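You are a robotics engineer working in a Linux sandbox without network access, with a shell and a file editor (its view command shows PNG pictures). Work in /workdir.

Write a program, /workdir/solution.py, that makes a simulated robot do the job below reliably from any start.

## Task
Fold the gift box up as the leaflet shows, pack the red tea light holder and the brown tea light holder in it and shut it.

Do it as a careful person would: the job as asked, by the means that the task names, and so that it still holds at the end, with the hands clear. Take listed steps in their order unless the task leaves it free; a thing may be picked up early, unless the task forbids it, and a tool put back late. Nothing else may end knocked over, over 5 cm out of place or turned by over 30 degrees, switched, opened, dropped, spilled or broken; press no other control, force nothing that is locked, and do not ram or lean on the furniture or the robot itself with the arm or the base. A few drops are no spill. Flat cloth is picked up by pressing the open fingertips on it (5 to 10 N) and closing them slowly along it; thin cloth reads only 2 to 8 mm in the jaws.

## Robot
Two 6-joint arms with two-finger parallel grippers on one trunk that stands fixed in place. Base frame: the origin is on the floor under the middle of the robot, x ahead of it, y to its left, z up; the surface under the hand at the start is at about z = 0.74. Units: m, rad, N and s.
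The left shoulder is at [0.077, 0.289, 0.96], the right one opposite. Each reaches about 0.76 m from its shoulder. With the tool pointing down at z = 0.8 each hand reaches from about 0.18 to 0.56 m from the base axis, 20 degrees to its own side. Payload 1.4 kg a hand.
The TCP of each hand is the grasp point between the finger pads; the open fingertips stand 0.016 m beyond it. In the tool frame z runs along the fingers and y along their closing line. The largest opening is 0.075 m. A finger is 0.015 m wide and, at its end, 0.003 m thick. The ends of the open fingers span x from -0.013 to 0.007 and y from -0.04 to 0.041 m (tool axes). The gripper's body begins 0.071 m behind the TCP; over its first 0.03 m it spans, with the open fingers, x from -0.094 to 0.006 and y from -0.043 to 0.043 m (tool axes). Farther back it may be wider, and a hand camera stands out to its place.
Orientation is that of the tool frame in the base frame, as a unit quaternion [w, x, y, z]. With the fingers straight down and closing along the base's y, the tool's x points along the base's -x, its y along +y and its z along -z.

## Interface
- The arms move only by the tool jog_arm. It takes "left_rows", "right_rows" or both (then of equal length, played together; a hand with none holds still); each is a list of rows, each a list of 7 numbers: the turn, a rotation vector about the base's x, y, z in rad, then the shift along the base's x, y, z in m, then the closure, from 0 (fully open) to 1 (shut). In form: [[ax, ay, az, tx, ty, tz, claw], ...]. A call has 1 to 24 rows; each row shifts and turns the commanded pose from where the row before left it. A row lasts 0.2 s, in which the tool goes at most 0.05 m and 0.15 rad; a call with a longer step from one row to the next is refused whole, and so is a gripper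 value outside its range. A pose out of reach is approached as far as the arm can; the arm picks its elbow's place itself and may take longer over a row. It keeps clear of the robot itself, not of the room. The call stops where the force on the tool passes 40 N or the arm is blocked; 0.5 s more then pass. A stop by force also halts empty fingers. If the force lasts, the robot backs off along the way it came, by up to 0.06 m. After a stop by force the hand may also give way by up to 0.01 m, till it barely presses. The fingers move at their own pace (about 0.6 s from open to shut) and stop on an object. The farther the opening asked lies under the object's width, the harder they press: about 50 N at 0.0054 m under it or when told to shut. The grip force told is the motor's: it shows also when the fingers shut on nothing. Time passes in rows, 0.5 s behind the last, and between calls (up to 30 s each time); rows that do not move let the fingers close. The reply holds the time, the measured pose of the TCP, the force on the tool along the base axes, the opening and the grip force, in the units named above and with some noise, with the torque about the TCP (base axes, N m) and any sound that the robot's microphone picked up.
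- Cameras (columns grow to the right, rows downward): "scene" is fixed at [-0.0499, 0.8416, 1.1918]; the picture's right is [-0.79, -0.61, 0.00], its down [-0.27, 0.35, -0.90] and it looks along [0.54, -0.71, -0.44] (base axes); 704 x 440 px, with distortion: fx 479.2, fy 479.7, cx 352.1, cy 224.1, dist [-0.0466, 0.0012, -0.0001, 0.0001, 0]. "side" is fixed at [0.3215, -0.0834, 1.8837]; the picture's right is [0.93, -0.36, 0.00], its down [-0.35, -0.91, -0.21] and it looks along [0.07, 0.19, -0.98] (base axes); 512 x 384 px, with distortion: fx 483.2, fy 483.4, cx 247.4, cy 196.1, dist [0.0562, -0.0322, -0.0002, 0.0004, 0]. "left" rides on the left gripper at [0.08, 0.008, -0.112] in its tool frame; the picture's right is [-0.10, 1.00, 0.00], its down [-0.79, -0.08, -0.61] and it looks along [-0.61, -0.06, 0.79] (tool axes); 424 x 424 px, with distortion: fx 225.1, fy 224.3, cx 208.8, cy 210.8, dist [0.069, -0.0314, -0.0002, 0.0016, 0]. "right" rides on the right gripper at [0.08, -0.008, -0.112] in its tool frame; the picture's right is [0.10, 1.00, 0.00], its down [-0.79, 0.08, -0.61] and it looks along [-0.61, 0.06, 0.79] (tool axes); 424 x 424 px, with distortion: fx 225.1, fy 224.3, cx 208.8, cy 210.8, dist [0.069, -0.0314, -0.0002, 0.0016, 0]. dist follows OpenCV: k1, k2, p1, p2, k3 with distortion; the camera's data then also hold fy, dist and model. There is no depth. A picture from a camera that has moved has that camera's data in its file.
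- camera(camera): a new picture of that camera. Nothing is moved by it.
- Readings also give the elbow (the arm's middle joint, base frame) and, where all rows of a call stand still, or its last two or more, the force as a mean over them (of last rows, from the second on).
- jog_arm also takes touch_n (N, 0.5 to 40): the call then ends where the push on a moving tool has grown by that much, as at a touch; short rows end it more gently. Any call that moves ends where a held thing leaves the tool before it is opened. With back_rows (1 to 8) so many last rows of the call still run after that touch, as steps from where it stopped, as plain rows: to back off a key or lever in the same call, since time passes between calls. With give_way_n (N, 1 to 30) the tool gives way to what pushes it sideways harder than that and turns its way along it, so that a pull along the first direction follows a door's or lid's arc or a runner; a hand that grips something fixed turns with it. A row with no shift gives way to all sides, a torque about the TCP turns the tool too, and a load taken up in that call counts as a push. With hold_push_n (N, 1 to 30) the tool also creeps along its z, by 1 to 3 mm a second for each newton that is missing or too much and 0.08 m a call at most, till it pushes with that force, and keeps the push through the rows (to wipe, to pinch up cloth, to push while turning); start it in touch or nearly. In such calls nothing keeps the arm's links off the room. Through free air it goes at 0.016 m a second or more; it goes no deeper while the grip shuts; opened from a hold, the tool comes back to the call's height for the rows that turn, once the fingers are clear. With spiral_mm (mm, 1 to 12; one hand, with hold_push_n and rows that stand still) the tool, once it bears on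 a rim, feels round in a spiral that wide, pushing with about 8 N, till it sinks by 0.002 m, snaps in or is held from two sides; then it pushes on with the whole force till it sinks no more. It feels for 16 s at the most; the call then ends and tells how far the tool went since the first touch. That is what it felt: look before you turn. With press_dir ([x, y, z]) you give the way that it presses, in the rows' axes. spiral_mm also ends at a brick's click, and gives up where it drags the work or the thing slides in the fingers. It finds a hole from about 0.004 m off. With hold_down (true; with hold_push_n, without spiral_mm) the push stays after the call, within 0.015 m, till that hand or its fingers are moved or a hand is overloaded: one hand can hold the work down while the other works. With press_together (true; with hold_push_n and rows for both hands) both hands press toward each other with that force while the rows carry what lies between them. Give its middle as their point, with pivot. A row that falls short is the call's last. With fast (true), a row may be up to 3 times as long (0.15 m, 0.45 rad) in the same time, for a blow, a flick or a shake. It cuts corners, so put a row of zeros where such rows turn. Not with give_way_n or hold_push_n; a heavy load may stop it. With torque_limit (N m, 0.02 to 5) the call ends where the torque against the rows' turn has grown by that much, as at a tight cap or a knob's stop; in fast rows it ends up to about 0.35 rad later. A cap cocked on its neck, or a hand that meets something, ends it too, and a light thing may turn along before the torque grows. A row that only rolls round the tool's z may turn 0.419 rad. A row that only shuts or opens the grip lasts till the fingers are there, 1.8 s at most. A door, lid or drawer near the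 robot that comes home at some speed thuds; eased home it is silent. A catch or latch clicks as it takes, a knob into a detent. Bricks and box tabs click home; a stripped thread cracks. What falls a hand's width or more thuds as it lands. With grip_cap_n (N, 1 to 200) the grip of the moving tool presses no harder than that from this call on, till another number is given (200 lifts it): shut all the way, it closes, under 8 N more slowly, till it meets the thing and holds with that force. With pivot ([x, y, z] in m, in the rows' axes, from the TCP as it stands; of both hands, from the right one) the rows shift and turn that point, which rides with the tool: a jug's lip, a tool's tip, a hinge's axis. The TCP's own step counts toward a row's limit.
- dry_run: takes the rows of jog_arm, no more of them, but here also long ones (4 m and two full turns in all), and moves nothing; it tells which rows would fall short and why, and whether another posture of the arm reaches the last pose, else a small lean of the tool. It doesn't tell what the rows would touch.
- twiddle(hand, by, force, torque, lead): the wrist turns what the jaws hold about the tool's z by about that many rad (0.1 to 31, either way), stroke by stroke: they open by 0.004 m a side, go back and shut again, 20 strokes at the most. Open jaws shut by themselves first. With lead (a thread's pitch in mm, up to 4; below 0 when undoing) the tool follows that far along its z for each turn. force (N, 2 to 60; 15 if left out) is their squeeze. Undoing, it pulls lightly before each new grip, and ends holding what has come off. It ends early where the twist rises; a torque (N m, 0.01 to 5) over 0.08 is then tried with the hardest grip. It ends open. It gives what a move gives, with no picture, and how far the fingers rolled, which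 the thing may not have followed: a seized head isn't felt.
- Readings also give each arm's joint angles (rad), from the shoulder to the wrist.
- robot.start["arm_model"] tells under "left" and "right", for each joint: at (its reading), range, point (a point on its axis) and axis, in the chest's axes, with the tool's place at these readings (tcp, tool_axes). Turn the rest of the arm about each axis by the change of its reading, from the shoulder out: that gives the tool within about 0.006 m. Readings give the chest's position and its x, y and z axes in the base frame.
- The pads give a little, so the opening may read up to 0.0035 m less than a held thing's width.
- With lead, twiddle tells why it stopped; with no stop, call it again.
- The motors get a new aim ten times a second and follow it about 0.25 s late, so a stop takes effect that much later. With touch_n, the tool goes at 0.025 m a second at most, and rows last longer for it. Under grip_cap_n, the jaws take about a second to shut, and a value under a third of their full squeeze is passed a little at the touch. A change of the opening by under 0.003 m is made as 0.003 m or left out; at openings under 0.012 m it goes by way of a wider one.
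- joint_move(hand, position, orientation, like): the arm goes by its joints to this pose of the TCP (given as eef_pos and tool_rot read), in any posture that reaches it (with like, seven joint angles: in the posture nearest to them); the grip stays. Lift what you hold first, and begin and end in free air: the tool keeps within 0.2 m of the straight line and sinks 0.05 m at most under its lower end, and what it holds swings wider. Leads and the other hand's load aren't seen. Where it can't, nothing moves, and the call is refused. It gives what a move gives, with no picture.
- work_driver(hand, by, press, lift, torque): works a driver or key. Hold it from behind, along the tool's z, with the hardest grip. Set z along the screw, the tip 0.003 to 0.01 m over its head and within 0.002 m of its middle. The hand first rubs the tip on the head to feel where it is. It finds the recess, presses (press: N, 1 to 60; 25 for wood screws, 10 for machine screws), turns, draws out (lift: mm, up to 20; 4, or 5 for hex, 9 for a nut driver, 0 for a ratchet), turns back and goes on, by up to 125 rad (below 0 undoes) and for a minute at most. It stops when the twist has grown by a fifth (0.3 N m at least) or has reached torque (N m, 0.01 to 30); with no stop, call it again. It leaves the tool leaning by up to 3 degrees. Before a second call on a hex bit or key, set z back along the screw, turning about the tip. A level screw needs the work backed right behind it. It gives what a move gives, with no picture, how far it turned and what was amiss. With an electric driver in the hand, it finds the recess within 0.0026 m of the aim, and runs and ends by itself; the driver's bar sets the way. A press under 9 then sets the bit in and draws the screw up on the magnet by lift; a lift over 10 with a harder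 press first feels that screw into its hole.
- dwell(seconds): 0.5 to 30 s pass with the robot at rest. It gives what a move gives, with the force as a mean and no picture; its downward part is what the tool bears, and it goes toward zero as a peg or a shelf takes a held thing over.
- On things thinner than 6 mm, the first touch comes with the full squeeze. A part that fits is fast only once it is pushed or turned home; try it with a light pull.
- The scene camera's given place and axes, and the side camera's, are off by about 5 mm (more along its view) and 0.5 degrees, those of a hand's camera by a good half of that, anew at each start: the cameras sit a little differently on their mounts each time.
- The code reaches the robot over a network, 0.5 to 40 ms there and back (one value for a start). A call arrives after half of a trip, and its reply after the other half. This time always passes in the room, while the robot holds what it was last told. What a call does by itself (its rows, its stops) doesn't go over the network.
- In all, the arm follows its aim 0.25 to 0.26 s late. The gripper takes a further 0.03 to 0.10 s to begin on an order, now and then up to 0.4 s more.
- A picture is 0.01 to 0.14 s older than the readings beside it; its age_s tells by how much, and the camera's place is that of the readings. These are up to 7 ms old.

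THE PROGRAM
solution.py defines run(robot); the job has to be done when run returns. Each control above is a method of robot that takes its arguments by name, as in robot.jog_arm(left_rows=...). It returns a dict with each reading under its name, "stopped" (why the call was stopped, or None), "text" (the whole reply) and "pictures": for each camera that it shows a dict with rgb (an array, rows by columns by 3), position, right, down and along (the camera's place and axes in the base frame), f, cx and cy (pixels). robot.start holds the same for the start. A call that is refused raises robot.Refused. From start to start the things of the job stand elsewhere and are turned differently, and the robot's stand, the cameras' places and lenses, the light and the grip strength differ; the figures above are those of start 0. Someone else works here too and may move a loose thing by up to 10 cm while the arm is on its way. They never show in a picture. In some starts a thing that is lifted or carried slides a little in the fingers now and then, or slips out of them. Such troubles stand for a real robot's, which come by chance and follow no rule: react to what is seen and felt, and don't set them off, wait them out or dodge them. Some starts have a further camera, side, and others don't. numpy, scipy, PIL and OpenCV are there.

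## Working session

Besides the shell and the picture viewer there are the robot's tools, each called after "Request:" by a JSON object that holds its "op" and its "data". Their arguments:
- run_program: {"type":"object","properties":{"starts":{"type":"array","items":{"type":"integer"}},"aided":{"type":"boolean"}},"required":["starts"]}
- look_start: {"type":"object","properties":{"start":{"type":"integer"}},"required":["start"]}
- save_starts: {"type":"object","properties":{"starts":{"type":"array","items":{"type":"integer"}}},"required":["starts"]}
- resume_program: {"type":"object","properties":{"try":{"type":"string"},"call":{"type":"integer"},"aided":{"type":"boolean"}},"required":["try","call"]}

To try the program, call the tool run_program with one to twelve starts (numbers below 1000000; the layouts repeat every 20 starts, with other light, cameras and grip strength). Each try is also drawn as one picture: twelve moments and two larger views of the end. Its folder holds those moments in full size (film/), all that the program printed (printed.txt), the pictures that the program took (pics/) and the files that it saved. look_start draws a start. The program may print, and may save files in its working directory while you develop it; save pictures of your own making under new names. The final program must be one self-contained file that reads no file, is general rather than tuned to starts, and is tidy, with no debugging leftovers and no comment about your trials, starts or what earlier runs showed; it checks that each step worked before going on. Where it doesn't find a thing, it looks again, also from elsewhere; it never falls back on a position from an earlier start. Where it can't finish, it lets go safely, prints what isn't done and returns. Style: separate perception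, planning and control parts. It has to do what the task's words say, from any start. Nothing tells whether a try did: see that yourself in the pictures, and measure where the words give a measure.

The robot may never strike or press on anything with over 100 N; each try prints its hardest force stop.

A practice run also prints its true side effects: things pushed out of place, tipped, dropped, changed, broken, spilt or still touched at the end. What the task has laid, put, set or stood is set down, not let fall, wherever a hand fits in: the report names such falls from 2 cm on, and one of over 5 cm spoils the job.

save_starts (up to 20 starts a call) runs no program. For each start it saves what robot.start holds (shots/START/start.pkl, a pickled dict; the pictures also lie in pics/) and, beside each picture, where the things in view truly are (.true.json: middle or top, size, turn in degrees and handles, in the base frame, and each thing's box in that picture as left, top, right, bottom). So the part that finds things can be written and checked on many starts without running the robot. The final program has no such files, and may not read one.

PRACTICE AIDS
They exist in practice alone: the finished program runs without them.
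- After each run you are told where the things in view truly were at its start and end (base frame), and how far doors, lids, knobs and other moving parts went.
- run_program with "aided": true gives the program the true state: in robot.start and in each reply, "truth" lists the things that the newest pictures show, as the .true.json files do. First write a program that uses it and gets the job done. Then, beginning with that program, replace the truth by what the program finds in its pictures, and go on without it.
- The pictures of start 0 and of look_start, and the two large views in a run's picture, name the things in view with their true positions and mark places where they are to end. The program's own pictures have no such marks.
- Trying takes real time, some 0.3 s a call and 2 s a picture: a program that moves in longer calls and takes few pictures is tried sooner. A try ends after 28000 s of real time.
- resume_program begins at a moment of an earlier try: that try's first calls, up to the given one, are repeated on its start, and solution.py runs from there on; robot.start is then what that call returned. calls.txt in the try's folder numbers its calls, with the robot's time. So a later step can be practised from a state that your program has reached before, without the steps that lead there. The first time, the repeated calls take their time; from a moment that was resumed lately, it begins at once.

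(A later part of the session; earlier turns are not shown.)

```bash
cd /workdir && wc -l src/*.py && grep -n "class RollOver" -A140 src/50_planning.py
```

```text
   225 src/10_geometry.py
   124 src/20_box.py
   548 src/30_tracker.py
   111 src/40_scene.py
   751 src/50_planning.py
   234 src/60_control.py
   669 src/70_job.py
  2662 total
351:class RollOver:
352-    """Two passes of one hand that make the double front wall.  Points are in the frame of its crease.
353-
354-    In the first, the outer finger goes under the inner wall and lifts the front wall by it.  The jaws
355-    then clamp the wall top and the inner wall together, so that only the outer of their two creases
356-    is broken; the inner one keeps its spring, which later drives the tabs into their slots.  In the
357-    second pass the outer finger holds the front wall up while the inner one folds the inner wall
358-    down, and both squeeze.
359-    """
360-
361-    flip: int
362-    pitch: float
363-    along: float
364-    roll: float
365-    turn: float = 0.0
366-
367-    READY = 50.0
368-    PINCH = 28.0
369-    LOW = 4.0
370-
371-    def aim(self, site, tip, roll, opening, force=(0, 0)):
372-        """The aim that has the outer fingertip at a point."""
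373-        return tip_aim(site, (tip[0], self.along, tip[1]), attitude(self.flip, roll, self.pitch), opening,
374-                       self.flip, (force[0], 0, force[1]))
375-
376-    def lifting(self, site, wall, bend, push=0.0, back_off=0.0):
377-        """The aim with the outer fingertip on the inner wall, at these angles of the front wall and of the fold."""
378-        tip = polar(48.2, wall) + polar(36, wall + bend) + polar(HALF_CARD + back_off, wall + bend - 90)
379-        return self.aim(site, np.maximum(tip, (-99, self.LOW)), self.roll, 30, polar(push, wall + bend + 90))
380-
381-    def approach(self, site, wall, bend):
382-        """Aims from free air to the inner wall; while that lies low they lead in under its edge."""
383-        x, z = polar(48.2, wall) + polar(52, wall + bend)
384-        if z > 40:
385-            return [self.lifting(site, wall, bend, back_off=distance) for distance in (18, 4)]
386-        return [self.aim(site, (x + offset, max(z - 20, self.LOW)), self.roll, 30) for offset in (14, -9)]
387-
388-    def clamping(self, site, wall, roll, opening, depth=2.0, press=0.0):
389-        """The aim with the jaws on the wall top and the inner wall, their tips so far beyond its crease."""
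390-        tip = polar(48.2, wall) - polar(depth, roll + 90) + polar(min(opening, HALF_CARD), roll)
391-        return self.aim(site, tip, roll, opening, (0, -press))
392-
393-    def clamping_roll(self, bend):
394-        return max(self.roll, self.PINCH + bend - 92)
395-
396-    def creasing(self, site, bend):
397-        """Aims that turn the clamped wall top over while the front wall is laid low."""
398-        steps = np.linspace((self.PINCH, self.clamping_roll(bend), 2, 5), (6, self.turn, -1, 12), 12)
399-        return [self.clamping(site, wall, roll, 0, depth, press) for wall, roll, depth, press in steps]
400-
401-    def raising(self, site, angle, push=0.0, back_off=0.0):
402-        """The aim that holds the wall at an angle: first on the finger's flat, then on its tip."""
403-        slope = self.roll + 90
404-        if angle < slope:
405-            tip = polar(50.5, angle + 3) - 18 * polar(1, slope)
406-        else:
407-            tip = polar(np.interp(angle, (slope, 90), (33, 39)), angle) + polar(HALF_CARD, angle - 90)
408-        return self.aim(site, np.maximum(tip + (back_off, 0), (0, self.LOW)), self.roll, OPEN, polar(push, angle + 90))
409-
410-    def folding(self, site):
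411-        steps = ((40, self.roll, 60), (40, self.roll, 46), (38, -27, 43), (34, -13, 41), (29, -3, 37), (24, 0, 30),
412-                 (18, 0, 28), (12, 0, 28), (8, 0, 28))
413-        return [self.aim(site, (0, height), roll, opening) for height, roll, opening in steps]
414-
415-    def squeezing(self, site, roll, opening, press):
416-        """The aim that has the double wall between the jaws; rolling inwards then draws the inner wall down."""
417-        return self.aim(site, (HALF_CARD, 12), roll, opening, (-3, -press))
418-
419-    def pressing(self, site, middle, press):
420-        """The aim with the shut fingertips on top of the double wall."""
421-        return self.aim(site, (middle, 50.5), 0, 0.0, (0, -press))
422-
423-
424-def front_options(planner, folds, aims_of, alone=0):
425-    site = BLANK.crease_frame(planner.tracker.panel_poses(), "front wall")
426-    options = [Option(fold, aims_of(fold, site), cost + abs(fold.pitch) / 100 + (fold.roll + 42) / 40, alone=alone)
427-               for fold, cost in folds]
428-    return planner.rate_card_room(options, moving_with("front wall") + ["near front ear", "far front ear"])
429-
430-
431-def crease_options(planner, wall, bend):
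432-    """Ways for the first pass, in which the inner finger has to fit between the ears."""
433-    def aims_of(fold, site):
434-        first = fold.approach(site, wall, bend)[0]
435-        return [first.raised(70), first.backed(30), first, fold.lifting(site, 55, 25, 3),
436-                fold.clamping(site, fold.PINCH, fold.roll, 24), *fold.creasing(site, bend)[5::6]]
437-
438-    return front_options(planner, [(RollOver(flip, pitch, (25 + pitch) * flip, roll, turn), (40 - turn) / 40)
439-                                   for flip, pitch, roll, turn
440-                                   in product((1, -1), (0, -12, 12, -24), (-42, -36), (40, 34, 28))], aims_of, 2)
441-
442-
443-def roll_over_options(planner, wall):
444-    def aims_of(fold, site):
445-        first = fold.raising(site, wall, back_off=10)
446-        return [first.backed(45).raised(60), first.backed(45), first, fold.raising(site, 90, 8),
447-                *fold.folding(site)[2::2], fold.squeezing(site, 8, 9, 12)]
448-
449-    return front_options(planner, [(RollOver(flip, pitch, along * flip, roll), abs(along - 20) / 400)
450-                                   for flip, pitch, along, roll
451-                                   in product((1, -1), (0, -12, 12, -24, 24), (20, 0, 40), (-42, -36))], aims_of)
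452-
453-
454-@dataclass
455-class Pinch:
456-    """The jaws take an upright wall from above, to slide the box over the table."""
457-
458-    name: str
459-    flip: int
460-    pitch: float
461-    along: float
462-
463-    def aim(self, tracker, opening):
464-        site = BLANK.crease_frame(tracker.panel_poses(), self.name)
465-        middle = -3.3 if self.name == "front wall" else 30 / np.tan(np.radians(tracker.angle(self.name)))
466-        height = 19 if self.name.endswith("wing") else 25
467-        return tip_aim(site, (middle, self.along, height), attitude(self.flip, 0, self.pitch), opening)
468-
469-
470-def pinch_options(planner):
471-    tracker, options = planner.tracker, []
472-    for name in ("near side", "far side", "front wall", "near wing", "far wing"):
473-        if 55 < tracker.angle(name) < 110 and (tracker.angle("back wall") < 5 or not name.endswith("wing")):
474-            pinches = [Pinch(name, *choice) for choice in product((1, -1), (0, -15, 15, -28, 28), (0, -30, 30))]
475-            options += planner.rate_card_room(
476-                [Option(pinch, [pinch.aim(tracker, 34).raised(55), pinch.aim(tracker, 34)],
477-                        abs(pinch.pitch) / 150 + abs(pinch.along) / 500 + 0.1 * name.endswith("wing"))
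478-                 for pinch in pinches], [name, "wall top", "inner wall"])
479-    return options
480-
481-
482-def part_way(box, motion, share):
483-    """The motions that take the box these shares of the way, turning it about its middle."""
484-    middle, share = box[:3, 3], np.asarray(share, float)
485-    yaw = np.arctan2(motion[..., 1, 0], motion[..., 0, 0])
486-    shift = place(motion, middle) - middle
487-    return frame(origin=shift * share[..., None]) @ pivot(turn(Z, yaw * share), middle)
488-
489-
490-def relocation(planner, works, helps, to_beat):
491-    """A motion of the box that gives a step more room, with the plan for sliding it there; else None."""
```

```bash
cd /workdir && cat src/70_job.py
```

```text
# ======================================================================================
# The job
# ======================================================================================

def rest_angle(reached, held):
    """Where a crease comes to rest after having been bent to an angle and held there for a while."""
    return reached - (10 + 0.4 * reached) * (0.76 + 0.26 * np.exp(-held / 15))


# Angles, each with its spread, at which panels stand when the box is in a certain state.
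FRONT_CREASED = {"front wall": (13, 3), "wall top": (65, 3), "inner wall": (6, 3)}
FRONT_LOCKED = {"front wall": (89, 1.5), "wall top": (88, 1.5), "inner wall": (91, 1.5), "near side": (89, 2),
                "far side": (89, 2), "near front ear": (88, 3), "far front ear": (88, 3)}
FRONT_SPRUNG = {"front wall": (52, 5), "wall top": (54, 3), "inner wall": (55, 8)}
BACK_RAISED = {"back wall": (43, 3), "lid": (6, 3)}
LID_SHUT = {"back wall": (88, 2), "lid": (91, 3), "flap": (89, 2)}
LID_SPRUNG = {"back wall": (55, 7), "lid": (55, 12), "flap": (60, 6)}


class Job:
    """The steps of the job, each repeated until the cameras bear it out."""

    def __init__(self, robot):
        self.body = Body(robot)
        self.tracker, self.planner, self.room = self.body.tracker, self.body.planner, self.body.planner.room
        self.holders = {}
        self.eyes = []
        self.guesses = [{}]
        self.rolled = False

    # ---- keeping track ---------------------------------------------------------------

    def survey(self):
        """Find the blank, the holders and all else on the table, and learn the arms' reading errors."""
        body, tracker, views = self.body, self.tracker, []
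        for side, way in (("right", -1), ("left", 1)):
            for x, y in ((250, 60), (480, 60), (480, 340), (250, 420), (380, 540)):
                with suppress(Halted):
                    views.append(body.view_of((x, way * y, TABLE), [side]))
        for view in views:
            body.place_view(view)
        if not tracker.discover(views):
            raise Unfinished("the blank was not found")
        for view in views:
            body.place_view(view)
        seen = [holder for view in views for holder in find_holders(view, np.array([400, -50, TABLE]), 400)]
        for holder in sorted(seen, key=lambda holder: holder.clarity):
            self.holders[holder.colour] = holder
        self.room.survey(views, tracker.panel_poses(), list(self.holders.values()))
        note("survey", *map(len, body.mount_shifts.values()), self.room.front, *[holder.foot for holder in self.holders.values()])

    def glance(self, side):
        """Bring the estimate up to date from a hand's camera; tells whether the box was recognised."""
        return self.tracker.observe(self.body.view(side))

    def look(self, side):
        """As glance, but halts unless the box is seen about where it was."""
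        before, view = self.tracker.box, self.body.view(side)
        if not self.tracker.observe(view) and overlap(view, self.tracker.panel_poses()) < 0.92:
            raise Halted("the box was not recognised")
        if np.linalg.norm(self.tracker.box[:3, 3] - before[:3, 3]) > 20:
            raise Halted("the box has moved")

    def find_box(self):
        """Search for the box from above, from one place after another, and see which guess at its state holds."""
        tracker = self.tracker
        tracker.loosen(40, 12, [name for name in BLANK.names[1:] if tracker.angle(name) > 5], 3)
        for shift in ((0, 0, 0), (60, -60, 0), (-60, 60, 0), (60, 90, 0), (-60, -90, 0)):
            with suppress(Halted):
                view = self.body.view_of(tracker.box[:3, 3] + shift, distances=(380, 430, 330))
                if tracker.observe_either(view, self.guesses, search=130):
                    self.guesses, self.eyes = [{}], []
                    return
            tracker.loosen(0, 0, BLANK.names[1:], 4)
        raise Unfinished("the box was lost from sight")

    def inspect(self, *names):
        """Look at some panels from a place that suits them."""
        body = self.body
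        plan = inspection_plan(self.planner, names, body.lenses, {side: body.pose(side) for side in SIDES}, self.eyes)
        if plan.side is None:
            raise Halted("no place to look from")
        body.park(other(plan.side))
        body.travel(plan.side, plan.work.aims[0])
        self.eyes.append(place(plan.work.aims[0].pose, CAMERA))
        if not self.glance(plan.side):
            self.find_box()

    def review(self, *names):
        """Look at panels that have just been moved, from other places too if their angles stay in doubt."""
        self.eyes = []
        for _ in range(3):
            self.inspect(*names)
            if self.tracker.doubt(names[0]) < 3:
                break

    def measure(self, name):
        """Look at a panel from further places until the views together leave no doubt about its angle."""
        for _ in range(3):
            if name in self.tracker.unsure:
                self.inspect(name)
        return self.tracker.angle(name)

    def persist(self, done, attempt, tries):
        """Repeat an attempt until it is done, starting afresh after any hitch."""
        self.planner.missed = {side: [] for side in SIDES}
        for left in range(tries, -1, -1):
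            try:
                if done():
                    return
                if left:
                    attempt()
            except Halted as hitch:
                note("HITCH", hitch)
                for side in SIDES:
                    self.body.let_go(side)
                self.find_box()
        raise Unfinished(f"{tries} attempts have failed")

    def check_grip(self, side):
        if not 1.2 < self.body.opening(side) < 14:
            raise Halted("the jaws missed the card")

    # ---- making room -----------------------------------------------------------------

    def site(self, name):
        return BLANK.crease_frame(self.tracker.panel_poses(), name)

    def slide(self, motion, plan):
        """Take the box by a wall and slide it over the table."""
        body, tracker, side, pinch = self.body, self.tracker, plan.side, plan.work.choice
        goal = motion @ tracker.box
        note("slide", side, pinch, goal[:2, 3], np.degrees(np.arctan2(goal[1, 0], goal[0, 0])), plan.merit)
        body.park(other(side))
        body.travel(side, plan.work.aims[0])
        self.look(side)
        body.settle(side, pinch.aim(tracker, 34).raised(35))
        body.settle(side, pinch.aim(tracker, 34), 8)
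        held, motion = pinch.aim(tracker, 0), goal @ inverse(tracker.box)
        free = pinch.aim(tracker, 34).moved(motion)
        body.move(side, [held] * 6, grip=30)
        self.check_grip(side)
        aims = [held.raised(2).moved(part) for part in part_way(tracker.box, motion, np.linspace(0, 1, 9))]
        tracker.expect_box(goal, 6, 4)
        body.move(side, aims, 14)
        body.glide(side, [free, free, free, free.raised(60)], 12)
        self.review("floor")

    def clear_way(self, ways, to_beat):
        """Carry holders aside if a step would then have more room; tells whether one was in the way."""
        planner, cleared = self.planner, False
        self.room.furnish([])
        move = (np.eye(4),) if planner.choose(*ways()).merit > max(to_beat, 0.5) else relocation(planner, *ways(), to_beat)
        for holder in self.loose_holders() if move else ():
            if distances_from_box(self.tracker, [holder.foot], move[0])[0] < 50:
                self.room.furnish(self.others(holder.colour))
                spots = [(foot, max(110 - apart, 0) / 200 + np.linalg.norm(foot - holder.foot) / 1500)
                         for foot, apart in table_spots(planner, move[0])]
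                plan = carry_plan(planner, holder.foot, sorted(spots, key=lambda spot: spot[1])[:40])
                if plan.side:
                    self.carry_holder(holder.colour, plan)
                    self.find_holder(holder.colour)
                    cleared = True
        self.room.furnish(self.loose_holders())
        return cleared

    def arrange(self, ways, ample=0.5):
        """Plan a step, after making more room for it if need be: by sliding the box, or by moving holders."""
        plan = self.planner.choose(*ways())
        for _ in range(4):
            if plan.merit >= ample:
                break
            move = relocation(self.planner, *ways(), max(plan.merit + 0.15, -1))
            best = move[1].merit if move else plan.merit
            if best >= ample or not self.clear_way(ways, max(best + 0.2, -1)):
                if not move:
                    break
                self.slide(*move)
            plan = self.planner.choose(*ways())
        if plan.side is None:
            raise Unfinished("the arms have no room")
        note("plan", plan.side, plan.merit, plan.work.choice, plan.help and (plan.help.choice or place(inverse(self.tracker.box) @ plan.help.aims[1].pose, Z * TIP_Z)))
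        return plan

    def take_up(self, plan):
        """Pin the blank down with the helping hand and bring the working one into place."""
        body, side, before = self.body, other(plan.side), self.tracker.box
        body.travel(side, plan.help.aims[0])
        self.look(side)
        aim = plan.help.aims[1].moved(self.tracker.box @ inverse(before))
        body.settle(side, aim.raised(10))
        body.move(side, [replace(aim, force=-3 * Z)], 5)
        body.move(side, [aim], 9)
        body.travel(plan.side, plan.work.aims[0], make_way=False)
        self.look(plan.side)

    def unpin(self, side):
        self.body.glide(side, [self.body.here(side).raised(25)], 12)

    # ---- folding with one hand -------------------------------------------------------

    def bend(self, name):
        return self.tracker.angle(name) + self.tracker.angle("inner wall") * (name == "wall top")

    def stroke(self, side, name, stroke, goal, hold):
        """Swing a panel towards an angle with one hand and let it go again; tells how far it went, if it did."""
        body, tracker, site, start = self.body, self.tracker, self.site(name), self.bend(name)
        inset, roll, angle, held = stroke.inset(start), stroke.first_roll(start), start, 0
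        steep, press = start > stroke.STEEP, stroke.press
        touch = stroke.aim(site, inset, roll, OPEN, 3)
        try:
            body.glide(side, [stroke.aim(site, inset - 10, roll, OPEN).raised(h) for h in (60, 15)])
            body.settle(side, touch.raised(10))
            body.move(side, [touch], 5)
            body.move(side, [stroke.aim(site, inset, roll, OPEN, press)], 9)
            body.move(side, [stroke.aim(site, inset, roll, stroke.gap(inset, roll, start), press, 2,
                                        0 if steep else 6)], grip=16 if steep else stroke.grip)
            inset = -place(inverse(site) @ body.pose(side), fingertip(-stroke.flip, body.opening(side)))[0]
            note("grip", inset, body.opening(side))
            aims = []
            for roll, angle in stroke.course(inset, start, goal):
                aims.append(stroke.aim(site, inset, roll, stroke.gap(inset, roll, angle), press,
                                       *((3, 1) if steep else (4, 6))))
            body.move(side, aims, 12, slips=2)
            note("top", angle, aims[-1].opening)
            held = hold if angle > goal - 1 or name == "wall top" else 12
            body.wait(held)
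            body.move(side, [stroke.aim(site, inset, roll * 0.7, min(body.opening(side) + 25, OPEN), 12),
                             stroke.aim(site, inset, 0, OPEN, 8)], 12)
            body.glide(side, [stroke.aim(site, inset, 0, OPEN).raised(45)], 15)
            halted = False
        except Halted:
            body.let_go(side)
            halted = True
        tracker.expect_angle(name, max(rest_angle(angle, held), start) - start + tracker.angle(name), 10)
        tracker.loosen(4 + 8 * halted, 1.5 + 2 * halted, moving_with(name)[1:], 14 if angle > 110 and "side" in name else 1.5)
        self.review(name)
        return None if halted else angle

    def fold_up(self, name, low, goal, hold=25):
        """Crease a panel, by bending it towards a goal, until it rests at `low` degrees or more."""
        body, plan, setbacks, press = self.body, Plan(), [], 20

        def attempt():
            nonlocal goal, low, plan, press
            if plan.merit < 0.5 or not self.planner.still_fits(plan, name):
                plan = self.arrange(lambda: (stroke_options(self.planner, name, setbacks, press), None))
            body.park(other(plan.side))
            body.travel(plan.side, plan.work.choice.key_aims(self.site(name))[0])
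            self.look(plan.side)
            start = self.bend(name)
            reached = self.stroke(plan.side, name, plan.work.choice, *((goal, hold) if start > 48 or goal < 60 else (min(goal, 125), 3)))
            if reached and reached > goal - 1:
                goal += np.clip((low + 2 - self.bend(name)) / 0.7, 0, 7)
                low -= 0.7 * (start > low - 6)
            elif self.bend(name) < start + (0.5 if reached else 5):
                setbacks.append(plan.work.choice)
                plan, press = Plan(), 20 if reached else max(press - 2, 16)

        def done():
            if self.bend(name) >= low - 4:
                self.measure(name)
            return self.bend(name) >= low

        self.persist(done, attempt, 28)

    # ---- folding with both hands -----------------------------------------------------

    def twist(self, side, twist, hold):
        body, tracker = self.body, self.tracker
        site, start = twist.site(tracker, twist.name), tracker.angle(twist.name)
        rest = rest_angle(twist.limit, hold)
        body.settle(side, twist.aim(site, start, 34).raised(25))
        body.settle(side, twist.aim(site, start, 34), 8)
        body.move(side, [twist.aim(site, start, 0)] * 7, grip=15)
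        note("grip")
        self.check_grip(side)
        tracker.expect_angle(twist.name, (start + rest) / 2, 25)
        body.move(side, [twist.aim(site, angle, 0) for angle in np.linspace(start, twist.limit, 16)], 12)
        note("turned", twist.limit)
        body.wait(hold)
        body.move(side, [twist.aim(site, angle, 0) for angle in np.linspace(twist.limit, rest, 6)[1:]], 12)
        tracker.expect_angle(twist.name, rest, 8)
        tracker.loosen(1, 0.5, [BLANK.panels[twist.name].parent], 2)
        free = twist.aim(site, rest, 26)
        body.glide(side, [free, free, free, free.raised(50)], 12)

    def fold_ear(self, name, low=78, high=90):
        tracker, hold = self.tracker, 15
        goal = brentq(lambda a: rest_angle(a, hold) - (low + high) / 2, 0, 200)
        spots = [(x, y, abs(y) / 1200) for x in (-50, 0, 50) for y in (-105, -45, 45, 105, 180)]

        def attempt():
            nonlocal goal
            plan = self.arrange(lambda: (twist_options(self.planner, name, goal), pin_options(self.planner, spots, 9)))
< truncated lines 298-358 >
...ng(site, angle)}, 10, 4)
            note("raised", angle)
        for aim in fold.folding(site):
            body.servo({side: aim}, 11, 4, grip=12)
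            note("fold")
        for roll in (6, 6, 8, 8, 8):
            body.move(side, [fold.squeezing(site, 0, 0, 2)] * 8, grip=60, slips=3)
            middle = place(inverse(site) @ body.pose(side), fingertip(0, 0.0))[0]
            note("squeezed")
            body.move(side, [fold.squeezing(site, part * roll, 0, 12) for part in (0, 0.5, 0.5, 1, 1, 1)], slips=3)
            note("rocked")
            body.move(side, [fold.squeezing(site, roll, 16, 2 + roll)] * 4, slips=3)
            note("eased", body.clicks)
            if body.clicks >= 2:
                break
        free = fold.aim(site, (11, 8), 0, 30)
        body.glide(side, [free, free, free.raised(70)], 12)
        if tracker.observe_either(body.view(side), self.guesses, search=0) and self.front_stands():
            top = fold.pressing(site, middle, 0)
            body.settle(side, top.raised(10))
            with suppress(Halted):
                body.move(side, [fold.pressing(site, middle, press) for press in (3, 10, 16, 22, 26, 26, 26, 26, 0)], 6)
            note("pressed", body.clicks)
            body.glide(side, [top.raised(30)], 12)

    def make_front(self):
        """Do the next pass on the front wall while the other hand pins the floor."""
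        tracker, planner = self.tracker, self.planner
        wall, bend = tracker.angle("front wall"), self.bend("wall top")
        ready = self.rolled or bend >= RollOver.READY
        spots = [(x, y, y / 400) for x in (-35, 0, 35) for y in (20, 40, 58)]
        plan = self.arrange(lambda: (roll_over_options(planner, wall) if ready else crease_options(planner, wall, bend),
                                     pin_options(planner, spots, 20)))
        self.take_up(plan)
        tracker.loosen(0, 0, ["near front ear", "far front ear", "near side", "far side"], 3)
        if ready:
            self.rolled, self.guesses = True, [FRONT_LOCKED, FRONT_SPRUNG]
            self.roll_over(plan.side, plan.work.choice)
            self.unpin(other(plan.side))
        else:
            self.crease_top(plan.side, plan.work.choice)
        self.find_box()

    def front_stands(self):
        return self.bend("wall top") > 165 and self.tracker.angle("front wall") > 80

    def front_locked(self):
        return self.body.clicks and self.front_stands()

    def elevation(self):
        return self.tracker.angle("back wall") + self.tracker.angle("lid")

    def lift_lid(self, side, swing):
        body, tracker, start, rest = self.body, self.tracker, self.elevation(), 14
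        body.settle(side, swing.lifting(tracker, start, 26).backed(32))
        body.settle(side, swing.lifting(tracker, start, 26), 8)
        body.move(side, [swing.lifting(tracker, start, 0)] * 6, grip=30)
        self.check_grip(side)
        up, down = ([swing.lifting(tracker, a, 0) for a in np.linspace(*ends)]
                    for ends in ((start, swing.LIFT, 8), (swing.LIFT, rest, 5)))
        free = swing.lifting(tracker, rest, 45)
        tracker.expect_angle("back wall", rest, 5)
        tracker.expect_angle("lid", 0, 3)
        body.move(side, up, 12)
        body.wait(4)
        note("lifted")
        body.move(side, down, 12)
        body.glide(side, [free, free, free, Aim(free.backed(50).pose, OPEN)], 12)
        self.look(side)

    def push_lid_up(self, side, swing):
        body, tracker = self.body, self.tracker
        aims = swing.pushing(self.site("back wall"), self.elevation())
        body.glide(side, [aims[0].raised(75)])
        body.settle(side, aims[0], 12)
        self.guesses = [BACK_RAISED, {}]
        tracker.loosen(2, 1, ["back wall"], 15)
        body.move(side, aims[1:], 10)
        note("pushed")
        body.wait(12)
        back = rotate(tracker.box[:3, :3], Y)
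        body.glide(side, [aims[-1].moved(frame(origin=back * 175 - Z * 15)),
                          aims[-1].moved(frame(origin=back * 200 + Z * 50))], 14)

    def raise_back(self):
        tracker, planner = self.tracker, self.planner
        spots = [(x, y, abs(y + 20) / 300) for x in (-35, 0, 35) for y in (-35, -22, -10)]
        plan = self.arrange(lambda: (swing_options(planner), planner.rate_card_room(
            pin_options(planner, spots, 20, (0, 11, 22, 34)), poses=posed(tracker, back_wall=90, lid=14))), 0.3)
        self.take_up(plan)
        if self.elevation() < 9:
            self.lift_lid(plan.side, plan.work.choice)
        if self.elevation() >= 9:
            self.push_lid_up(plan.side, plan.work.choice)
        self.unpin(other(plan.side))
        self.find_box()

    # ---- packing ---------------------------------------------------------------------

    def in_box(self, holder):
        x, y, _ = place(inverse(self.tracker.box), holder.foot)
        return abs(x) < 60 and abs(y) < 55

    def spot_holder(self, colour, view, reach):
        """Bring a holder's place up to date from a view; tells whether it is seen there."""
        near = self.holders[colour].foot if colour in self.holders else np.array([400, -100, TABLE])
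        seen = [holder for holder in find_holders(view, near, reach) if holder.colour == colour]
        if seen:
            self.holders[colour] = min(seen, key=lambda holder: np.linalg.norm(holder.foot - near))
        return bool(seen)

    def find_holder(self, colour):
        """Look for a holder where it last was, then all over the table."""
        last = [self.holders[colour].foot] if colour in self.holders else []
        for target in last + [self.tracker.box[:3, 3]] + list(product((270, 500), (-150, -350, 100, 350), [TABLE])):
            with suppress(Halted):
                if self.spot_holder(colour, self.body.view_of(target, distances=(330, 380, 430)), 400):
                    return
        raise Unfinished(f"the {colour} tea light holder was not found")

    def others(self, colour):
        return [holder for holder in self.holders.values() if holder.colour != colour]

    def loose_holders(self):
        return [holder for holder in self.holders.values() if not self.in_box(holder)]

    def carry_holder(self, colour, plan):
        """Pick a holder up and set it down as planned."""
        body, side, pick, put = self.body, plan.side, plan.work.choice, plan.help.choice
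        note("carry", side, plan.merit, pick, put)
        body.park(other(side))
        box = self.tracker.box
        if self.in_box(Holder(colour, put.foot, 0)):
            body.travel(side, put.aim(OPEN).raised(put.HOVER))
            self.look(side)
            put.foot = place(self.tracker.box @ inverse(box), put.foot)
        body.travel(side, pick.aim(OPEN).raised(pick.HOVER))
        for height in (pick.HOVER, 35):
            body.settle(side, pick.aim(OPEN).raised(height))
            if not self.spot_holder(colour, body.view(side), 60):
                return
            note("holder", self.holders[colour].foot - pick.foot)
            if np.linalg.norm(self.holders[colour].foot - pick.foot) > 30:
                return
            pick.foot = self.holders[colour].foot
        body.settle(side, pick.aim(OPEN).raised(25))
        body.move(side, [pick.aim(OPEN, 3)], 6)
        note("down")
        body.move(side, [pick.aim(40, 1)] * 6, grip=30)
        note("gripped")
        if not 2 * HOLDER_RADIUS - 6 < body.opening(side) < 2 * HOLDER_RADIUS + 3:
            return body.let_go(side)
        body.glide(side, [pick.aim(40).raised(pick.HOVER)], 15)
        body.travel(side, put.aim(40).raised(put.HOVER), make_way=False)
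        body.settle(side, put.aim(40).raised(60))
        body.settle(side, put.aim(40).raised(12), 12)
        body.move(side, [put.aim(40, 4)], 5)
        note("set")
        self.holders[colour].foot = put.foot
        loose = put.aim(put.LOOSE)
        body.glide(side, [replace(loose, force=-2 * Z)] * 3 + [loose.raised(put.HOVER)], 12)

    def pack(self, colour):
        planner = self.planner

        def attempt():
            foot, others = self.holders[colour].foot, self.others(colour)
            self.room.furnish(others)
            inside = box_spots(self.tracker, others)
            plan = carry_plan(planner, foot, inside)
            if plan.merit < 0.3:
                onward = [(spot, 1 - carry_plan(planner, spot, inside[::3]).merit)
                          for spot, _ in table_spots(planner)[:40:4]]
                relay = carry_plan(planner, foot, [spot for spot in onward if spot[1] < 1])
                plan = relay if relay.merit > plan.merit + 0.1 else plan
            if plan.side is None:
                raise Unfinished(f"the {colour} tea light holder is out of reach")
            self.carry_holder(colour, plan)

        def done():
            self.find_holder(colour)
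            self.room.furnish(self.loose_holders())
            return self.in_box(self.holders[colour])

        self.persist(done, attempt, 7)

    # ---- shutting --------------------------------------------------------------------

    def gape(self):
        return 180 - self.elevation()

    def lower_lid(self, plan):
        """Swing the lid down until its flap stands just above the front wall."""
        body, tracker = self.body, self.tracker
        rear, front, straddle, tuck = plan.side, other(plan.side), plan.work.choice, plan.help.choice
        body.park(rear)
        body.travel(front, plan.help.aims[0])
        self.look(front)
        site = self.site("back wall")
        body.settle(front, tuck.stop(site, 0, 10), 10)
        body.move(front, [tuck.stop(site)])
        body.travel(rear, straddle.behind(site, tracker), make_way=False)
        self.look(rear)
        site = self.site("back wall")
        tracker.expect_angle("back wall", 60, 10)
        tracker.expect_angle("lid", 50, 15)
        for gape in (110, 90, 75, 60, 45, 35, 28):
            body.move_together({front: [tuck.stop(site, 2)], rear: [straddle.on_lid(site, gape, 3)]}, 10)
            both("gape", gape)
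            if body.lag(rear) > 35:
                raise Halted("the lid does not come down")
        body.wait(8)
        backing = straddle.on_lid(site, 21, 2, 0.0)
        body.move(rear, [replace(backing, opening=backing.opening - 6)] * 3)
        both("backed")
        body.glide(front, [body.here(front).backed(25), tuck.on_flap(site, 25, 60, 0, 22)], 12)
        tracker.expect_angle("back wall", 88, 2)
        tracker.expect_angle("lid", 70, 5)
        tracker.loosen(4, 1.5, ["flap"], 2)
        self.glance(front)
        for _ in range(3):
            if 19 < self.gape() < 24:
                break
            lift = np.clip(21.5 - self.gape(), -10, 10)
            body.move(rear, [body.holding[rear].moved(frame(origin=Z * lift))] * 2)
            both("trimmed", lift)
            tracker.expect_angle("lid", tracker.angle("lid") - lift, 3)
            tracker.loosen(1, 0.3, ["back wall"], 1)
            self.glance(front)

    def tuck_flap(self, plan):
        """Push the flap in over the front wall and lower the lid after it."""
        body, tracker, rear, front, tuck = self.body, self.tracker, plan.side, other(plan.side), plan.help.choice
        site, gape = self.site("back wall"), self.gape()
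        hold = replace(body.here(rear), point=plan.work.aims[-1].point)
        body.settle(front, tuck.on_flap(site, gape, 60, 0, 6), 8)
        for angle in (70, 85, 100, 112, 112):
            body.servo({rear: hold, front: tuck.on_flap(site, gape - 1, angle)}, 6)
            both("push", gape, angle)
        for share in (0.3, 0.6, 0.9, 1, 1):
            body.servo({rear: hold.raised(-share * (gape - 7)),
                        front: tuck.on_flap(site, gape - 1 - share * (gape - 17), 112 - 5 * share)}, 11)
            both("down", share)
        body.glide(front, [body.here(front).backed(12), tuck.on_flap(site, 25, 60, 0, 22)], 8)
        tracker.expect_angle("lid", 82, 4)
        tracker.expect_angle("flap", 90, 3)
        tracker.loosen(4, 1.5, ["back wall"], 2)
        self.glance(front)

    def press_lid(self, plan):
        body, rear, front, tuck = self.body, plan.side, other(plan.side), plan.help.choice
        site = self.site("back wall")
        body.glide(front, [tuck.on_lid(site, 55), tuck.on_lid(site, 30)], 12)
        for height in (15, 5, 1, 1):
            body.servo({front: tuck.on_lid(site, height)}, 10)
            both("press", height)
        free = Aim(body.pose(rear), OPEN)
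        body.glide(rear, [free, free, free.raised(70)])
        body.wait(15)
        both("held")
        body.glide(front, [body.here(front).raised(50)], 12)
        self.tracker.expect_angles(LID_SHUT)

    def shut(self):
        plan = self.arrange(lambda: (straddle_options(self.planner), tuck_options(self.planner)))
        self.guesses = [{}, BACK_RAISED, LID_SPRUNG]
        self.lower_lid(plan)
        self.tuck_flap(plan)
        self.press_lid(plan)
        self.find_box()
        self.tracker.loosen(0, 0, ["lid"], 5)
        self.measure("lid")

    def steps(self):
        """The whole job: for each step what it achieves, and the action."""
        planner, persist = self.planner, self.persist
        yield "find the blank", self.survey
        for name in sorted(("near side", "far side"), key=lambda n: -planner.choose(stroke_options(planner, n)).merit):
            yield f"fold the {name} up", partial(self.fold_up, name, 84, 148, 60)
        yield "lift the inner wall's edge off the table", partial(self.fold_up, "wall top", 11, 50, 20)
        for name in ("near front ear", "far front ear", "near back ear", "far back ear"):
            yield f"fold the {name} in", partial(self.fold_ear, name)
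        yield "fold the front wall up and lock it", partial(persist, self.front_locked, self.make_front, 7)
        for name in ("far wing", "near wing"):
            yield f"fold the {name} in", partial(self.fold_up, name, 91, 157)
        yield "fold the flap in", partial(self.fold_up, "flap", 58, 114, 5)
        yield "raise the back wall", partial(persist, lambda: self.elevation() > 38, self.raise_back, 4)
        for colour in ("red", "brown"):
            yield f"pack the {colour} tea light holder", partial(self.pack, colour)
        yield "shut the lid", partial(persist, lambda: self.gape() < 6, self.shut, 5)

    def withdraw(self):
        """Take both hands clear of everything."""
        for side in SIDES:
            self.body.let_go(side)
            with suppress(Halted):
                self.body.park(side)


def run(robot):
    job = Job(robot)
    steps = job.steps()
    for what, action in steps:
        try:
            action()
        except (Unfinished, Halted, robot.Refused) as reason:
            print(f"Could not {what}: {reason}.")
            print("Also not done:", ", ".join(what for what, _ in steps) or "nothing")
            break
    else:
        print("The box is folded, packed and shut.")
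    job.withdraw()
```

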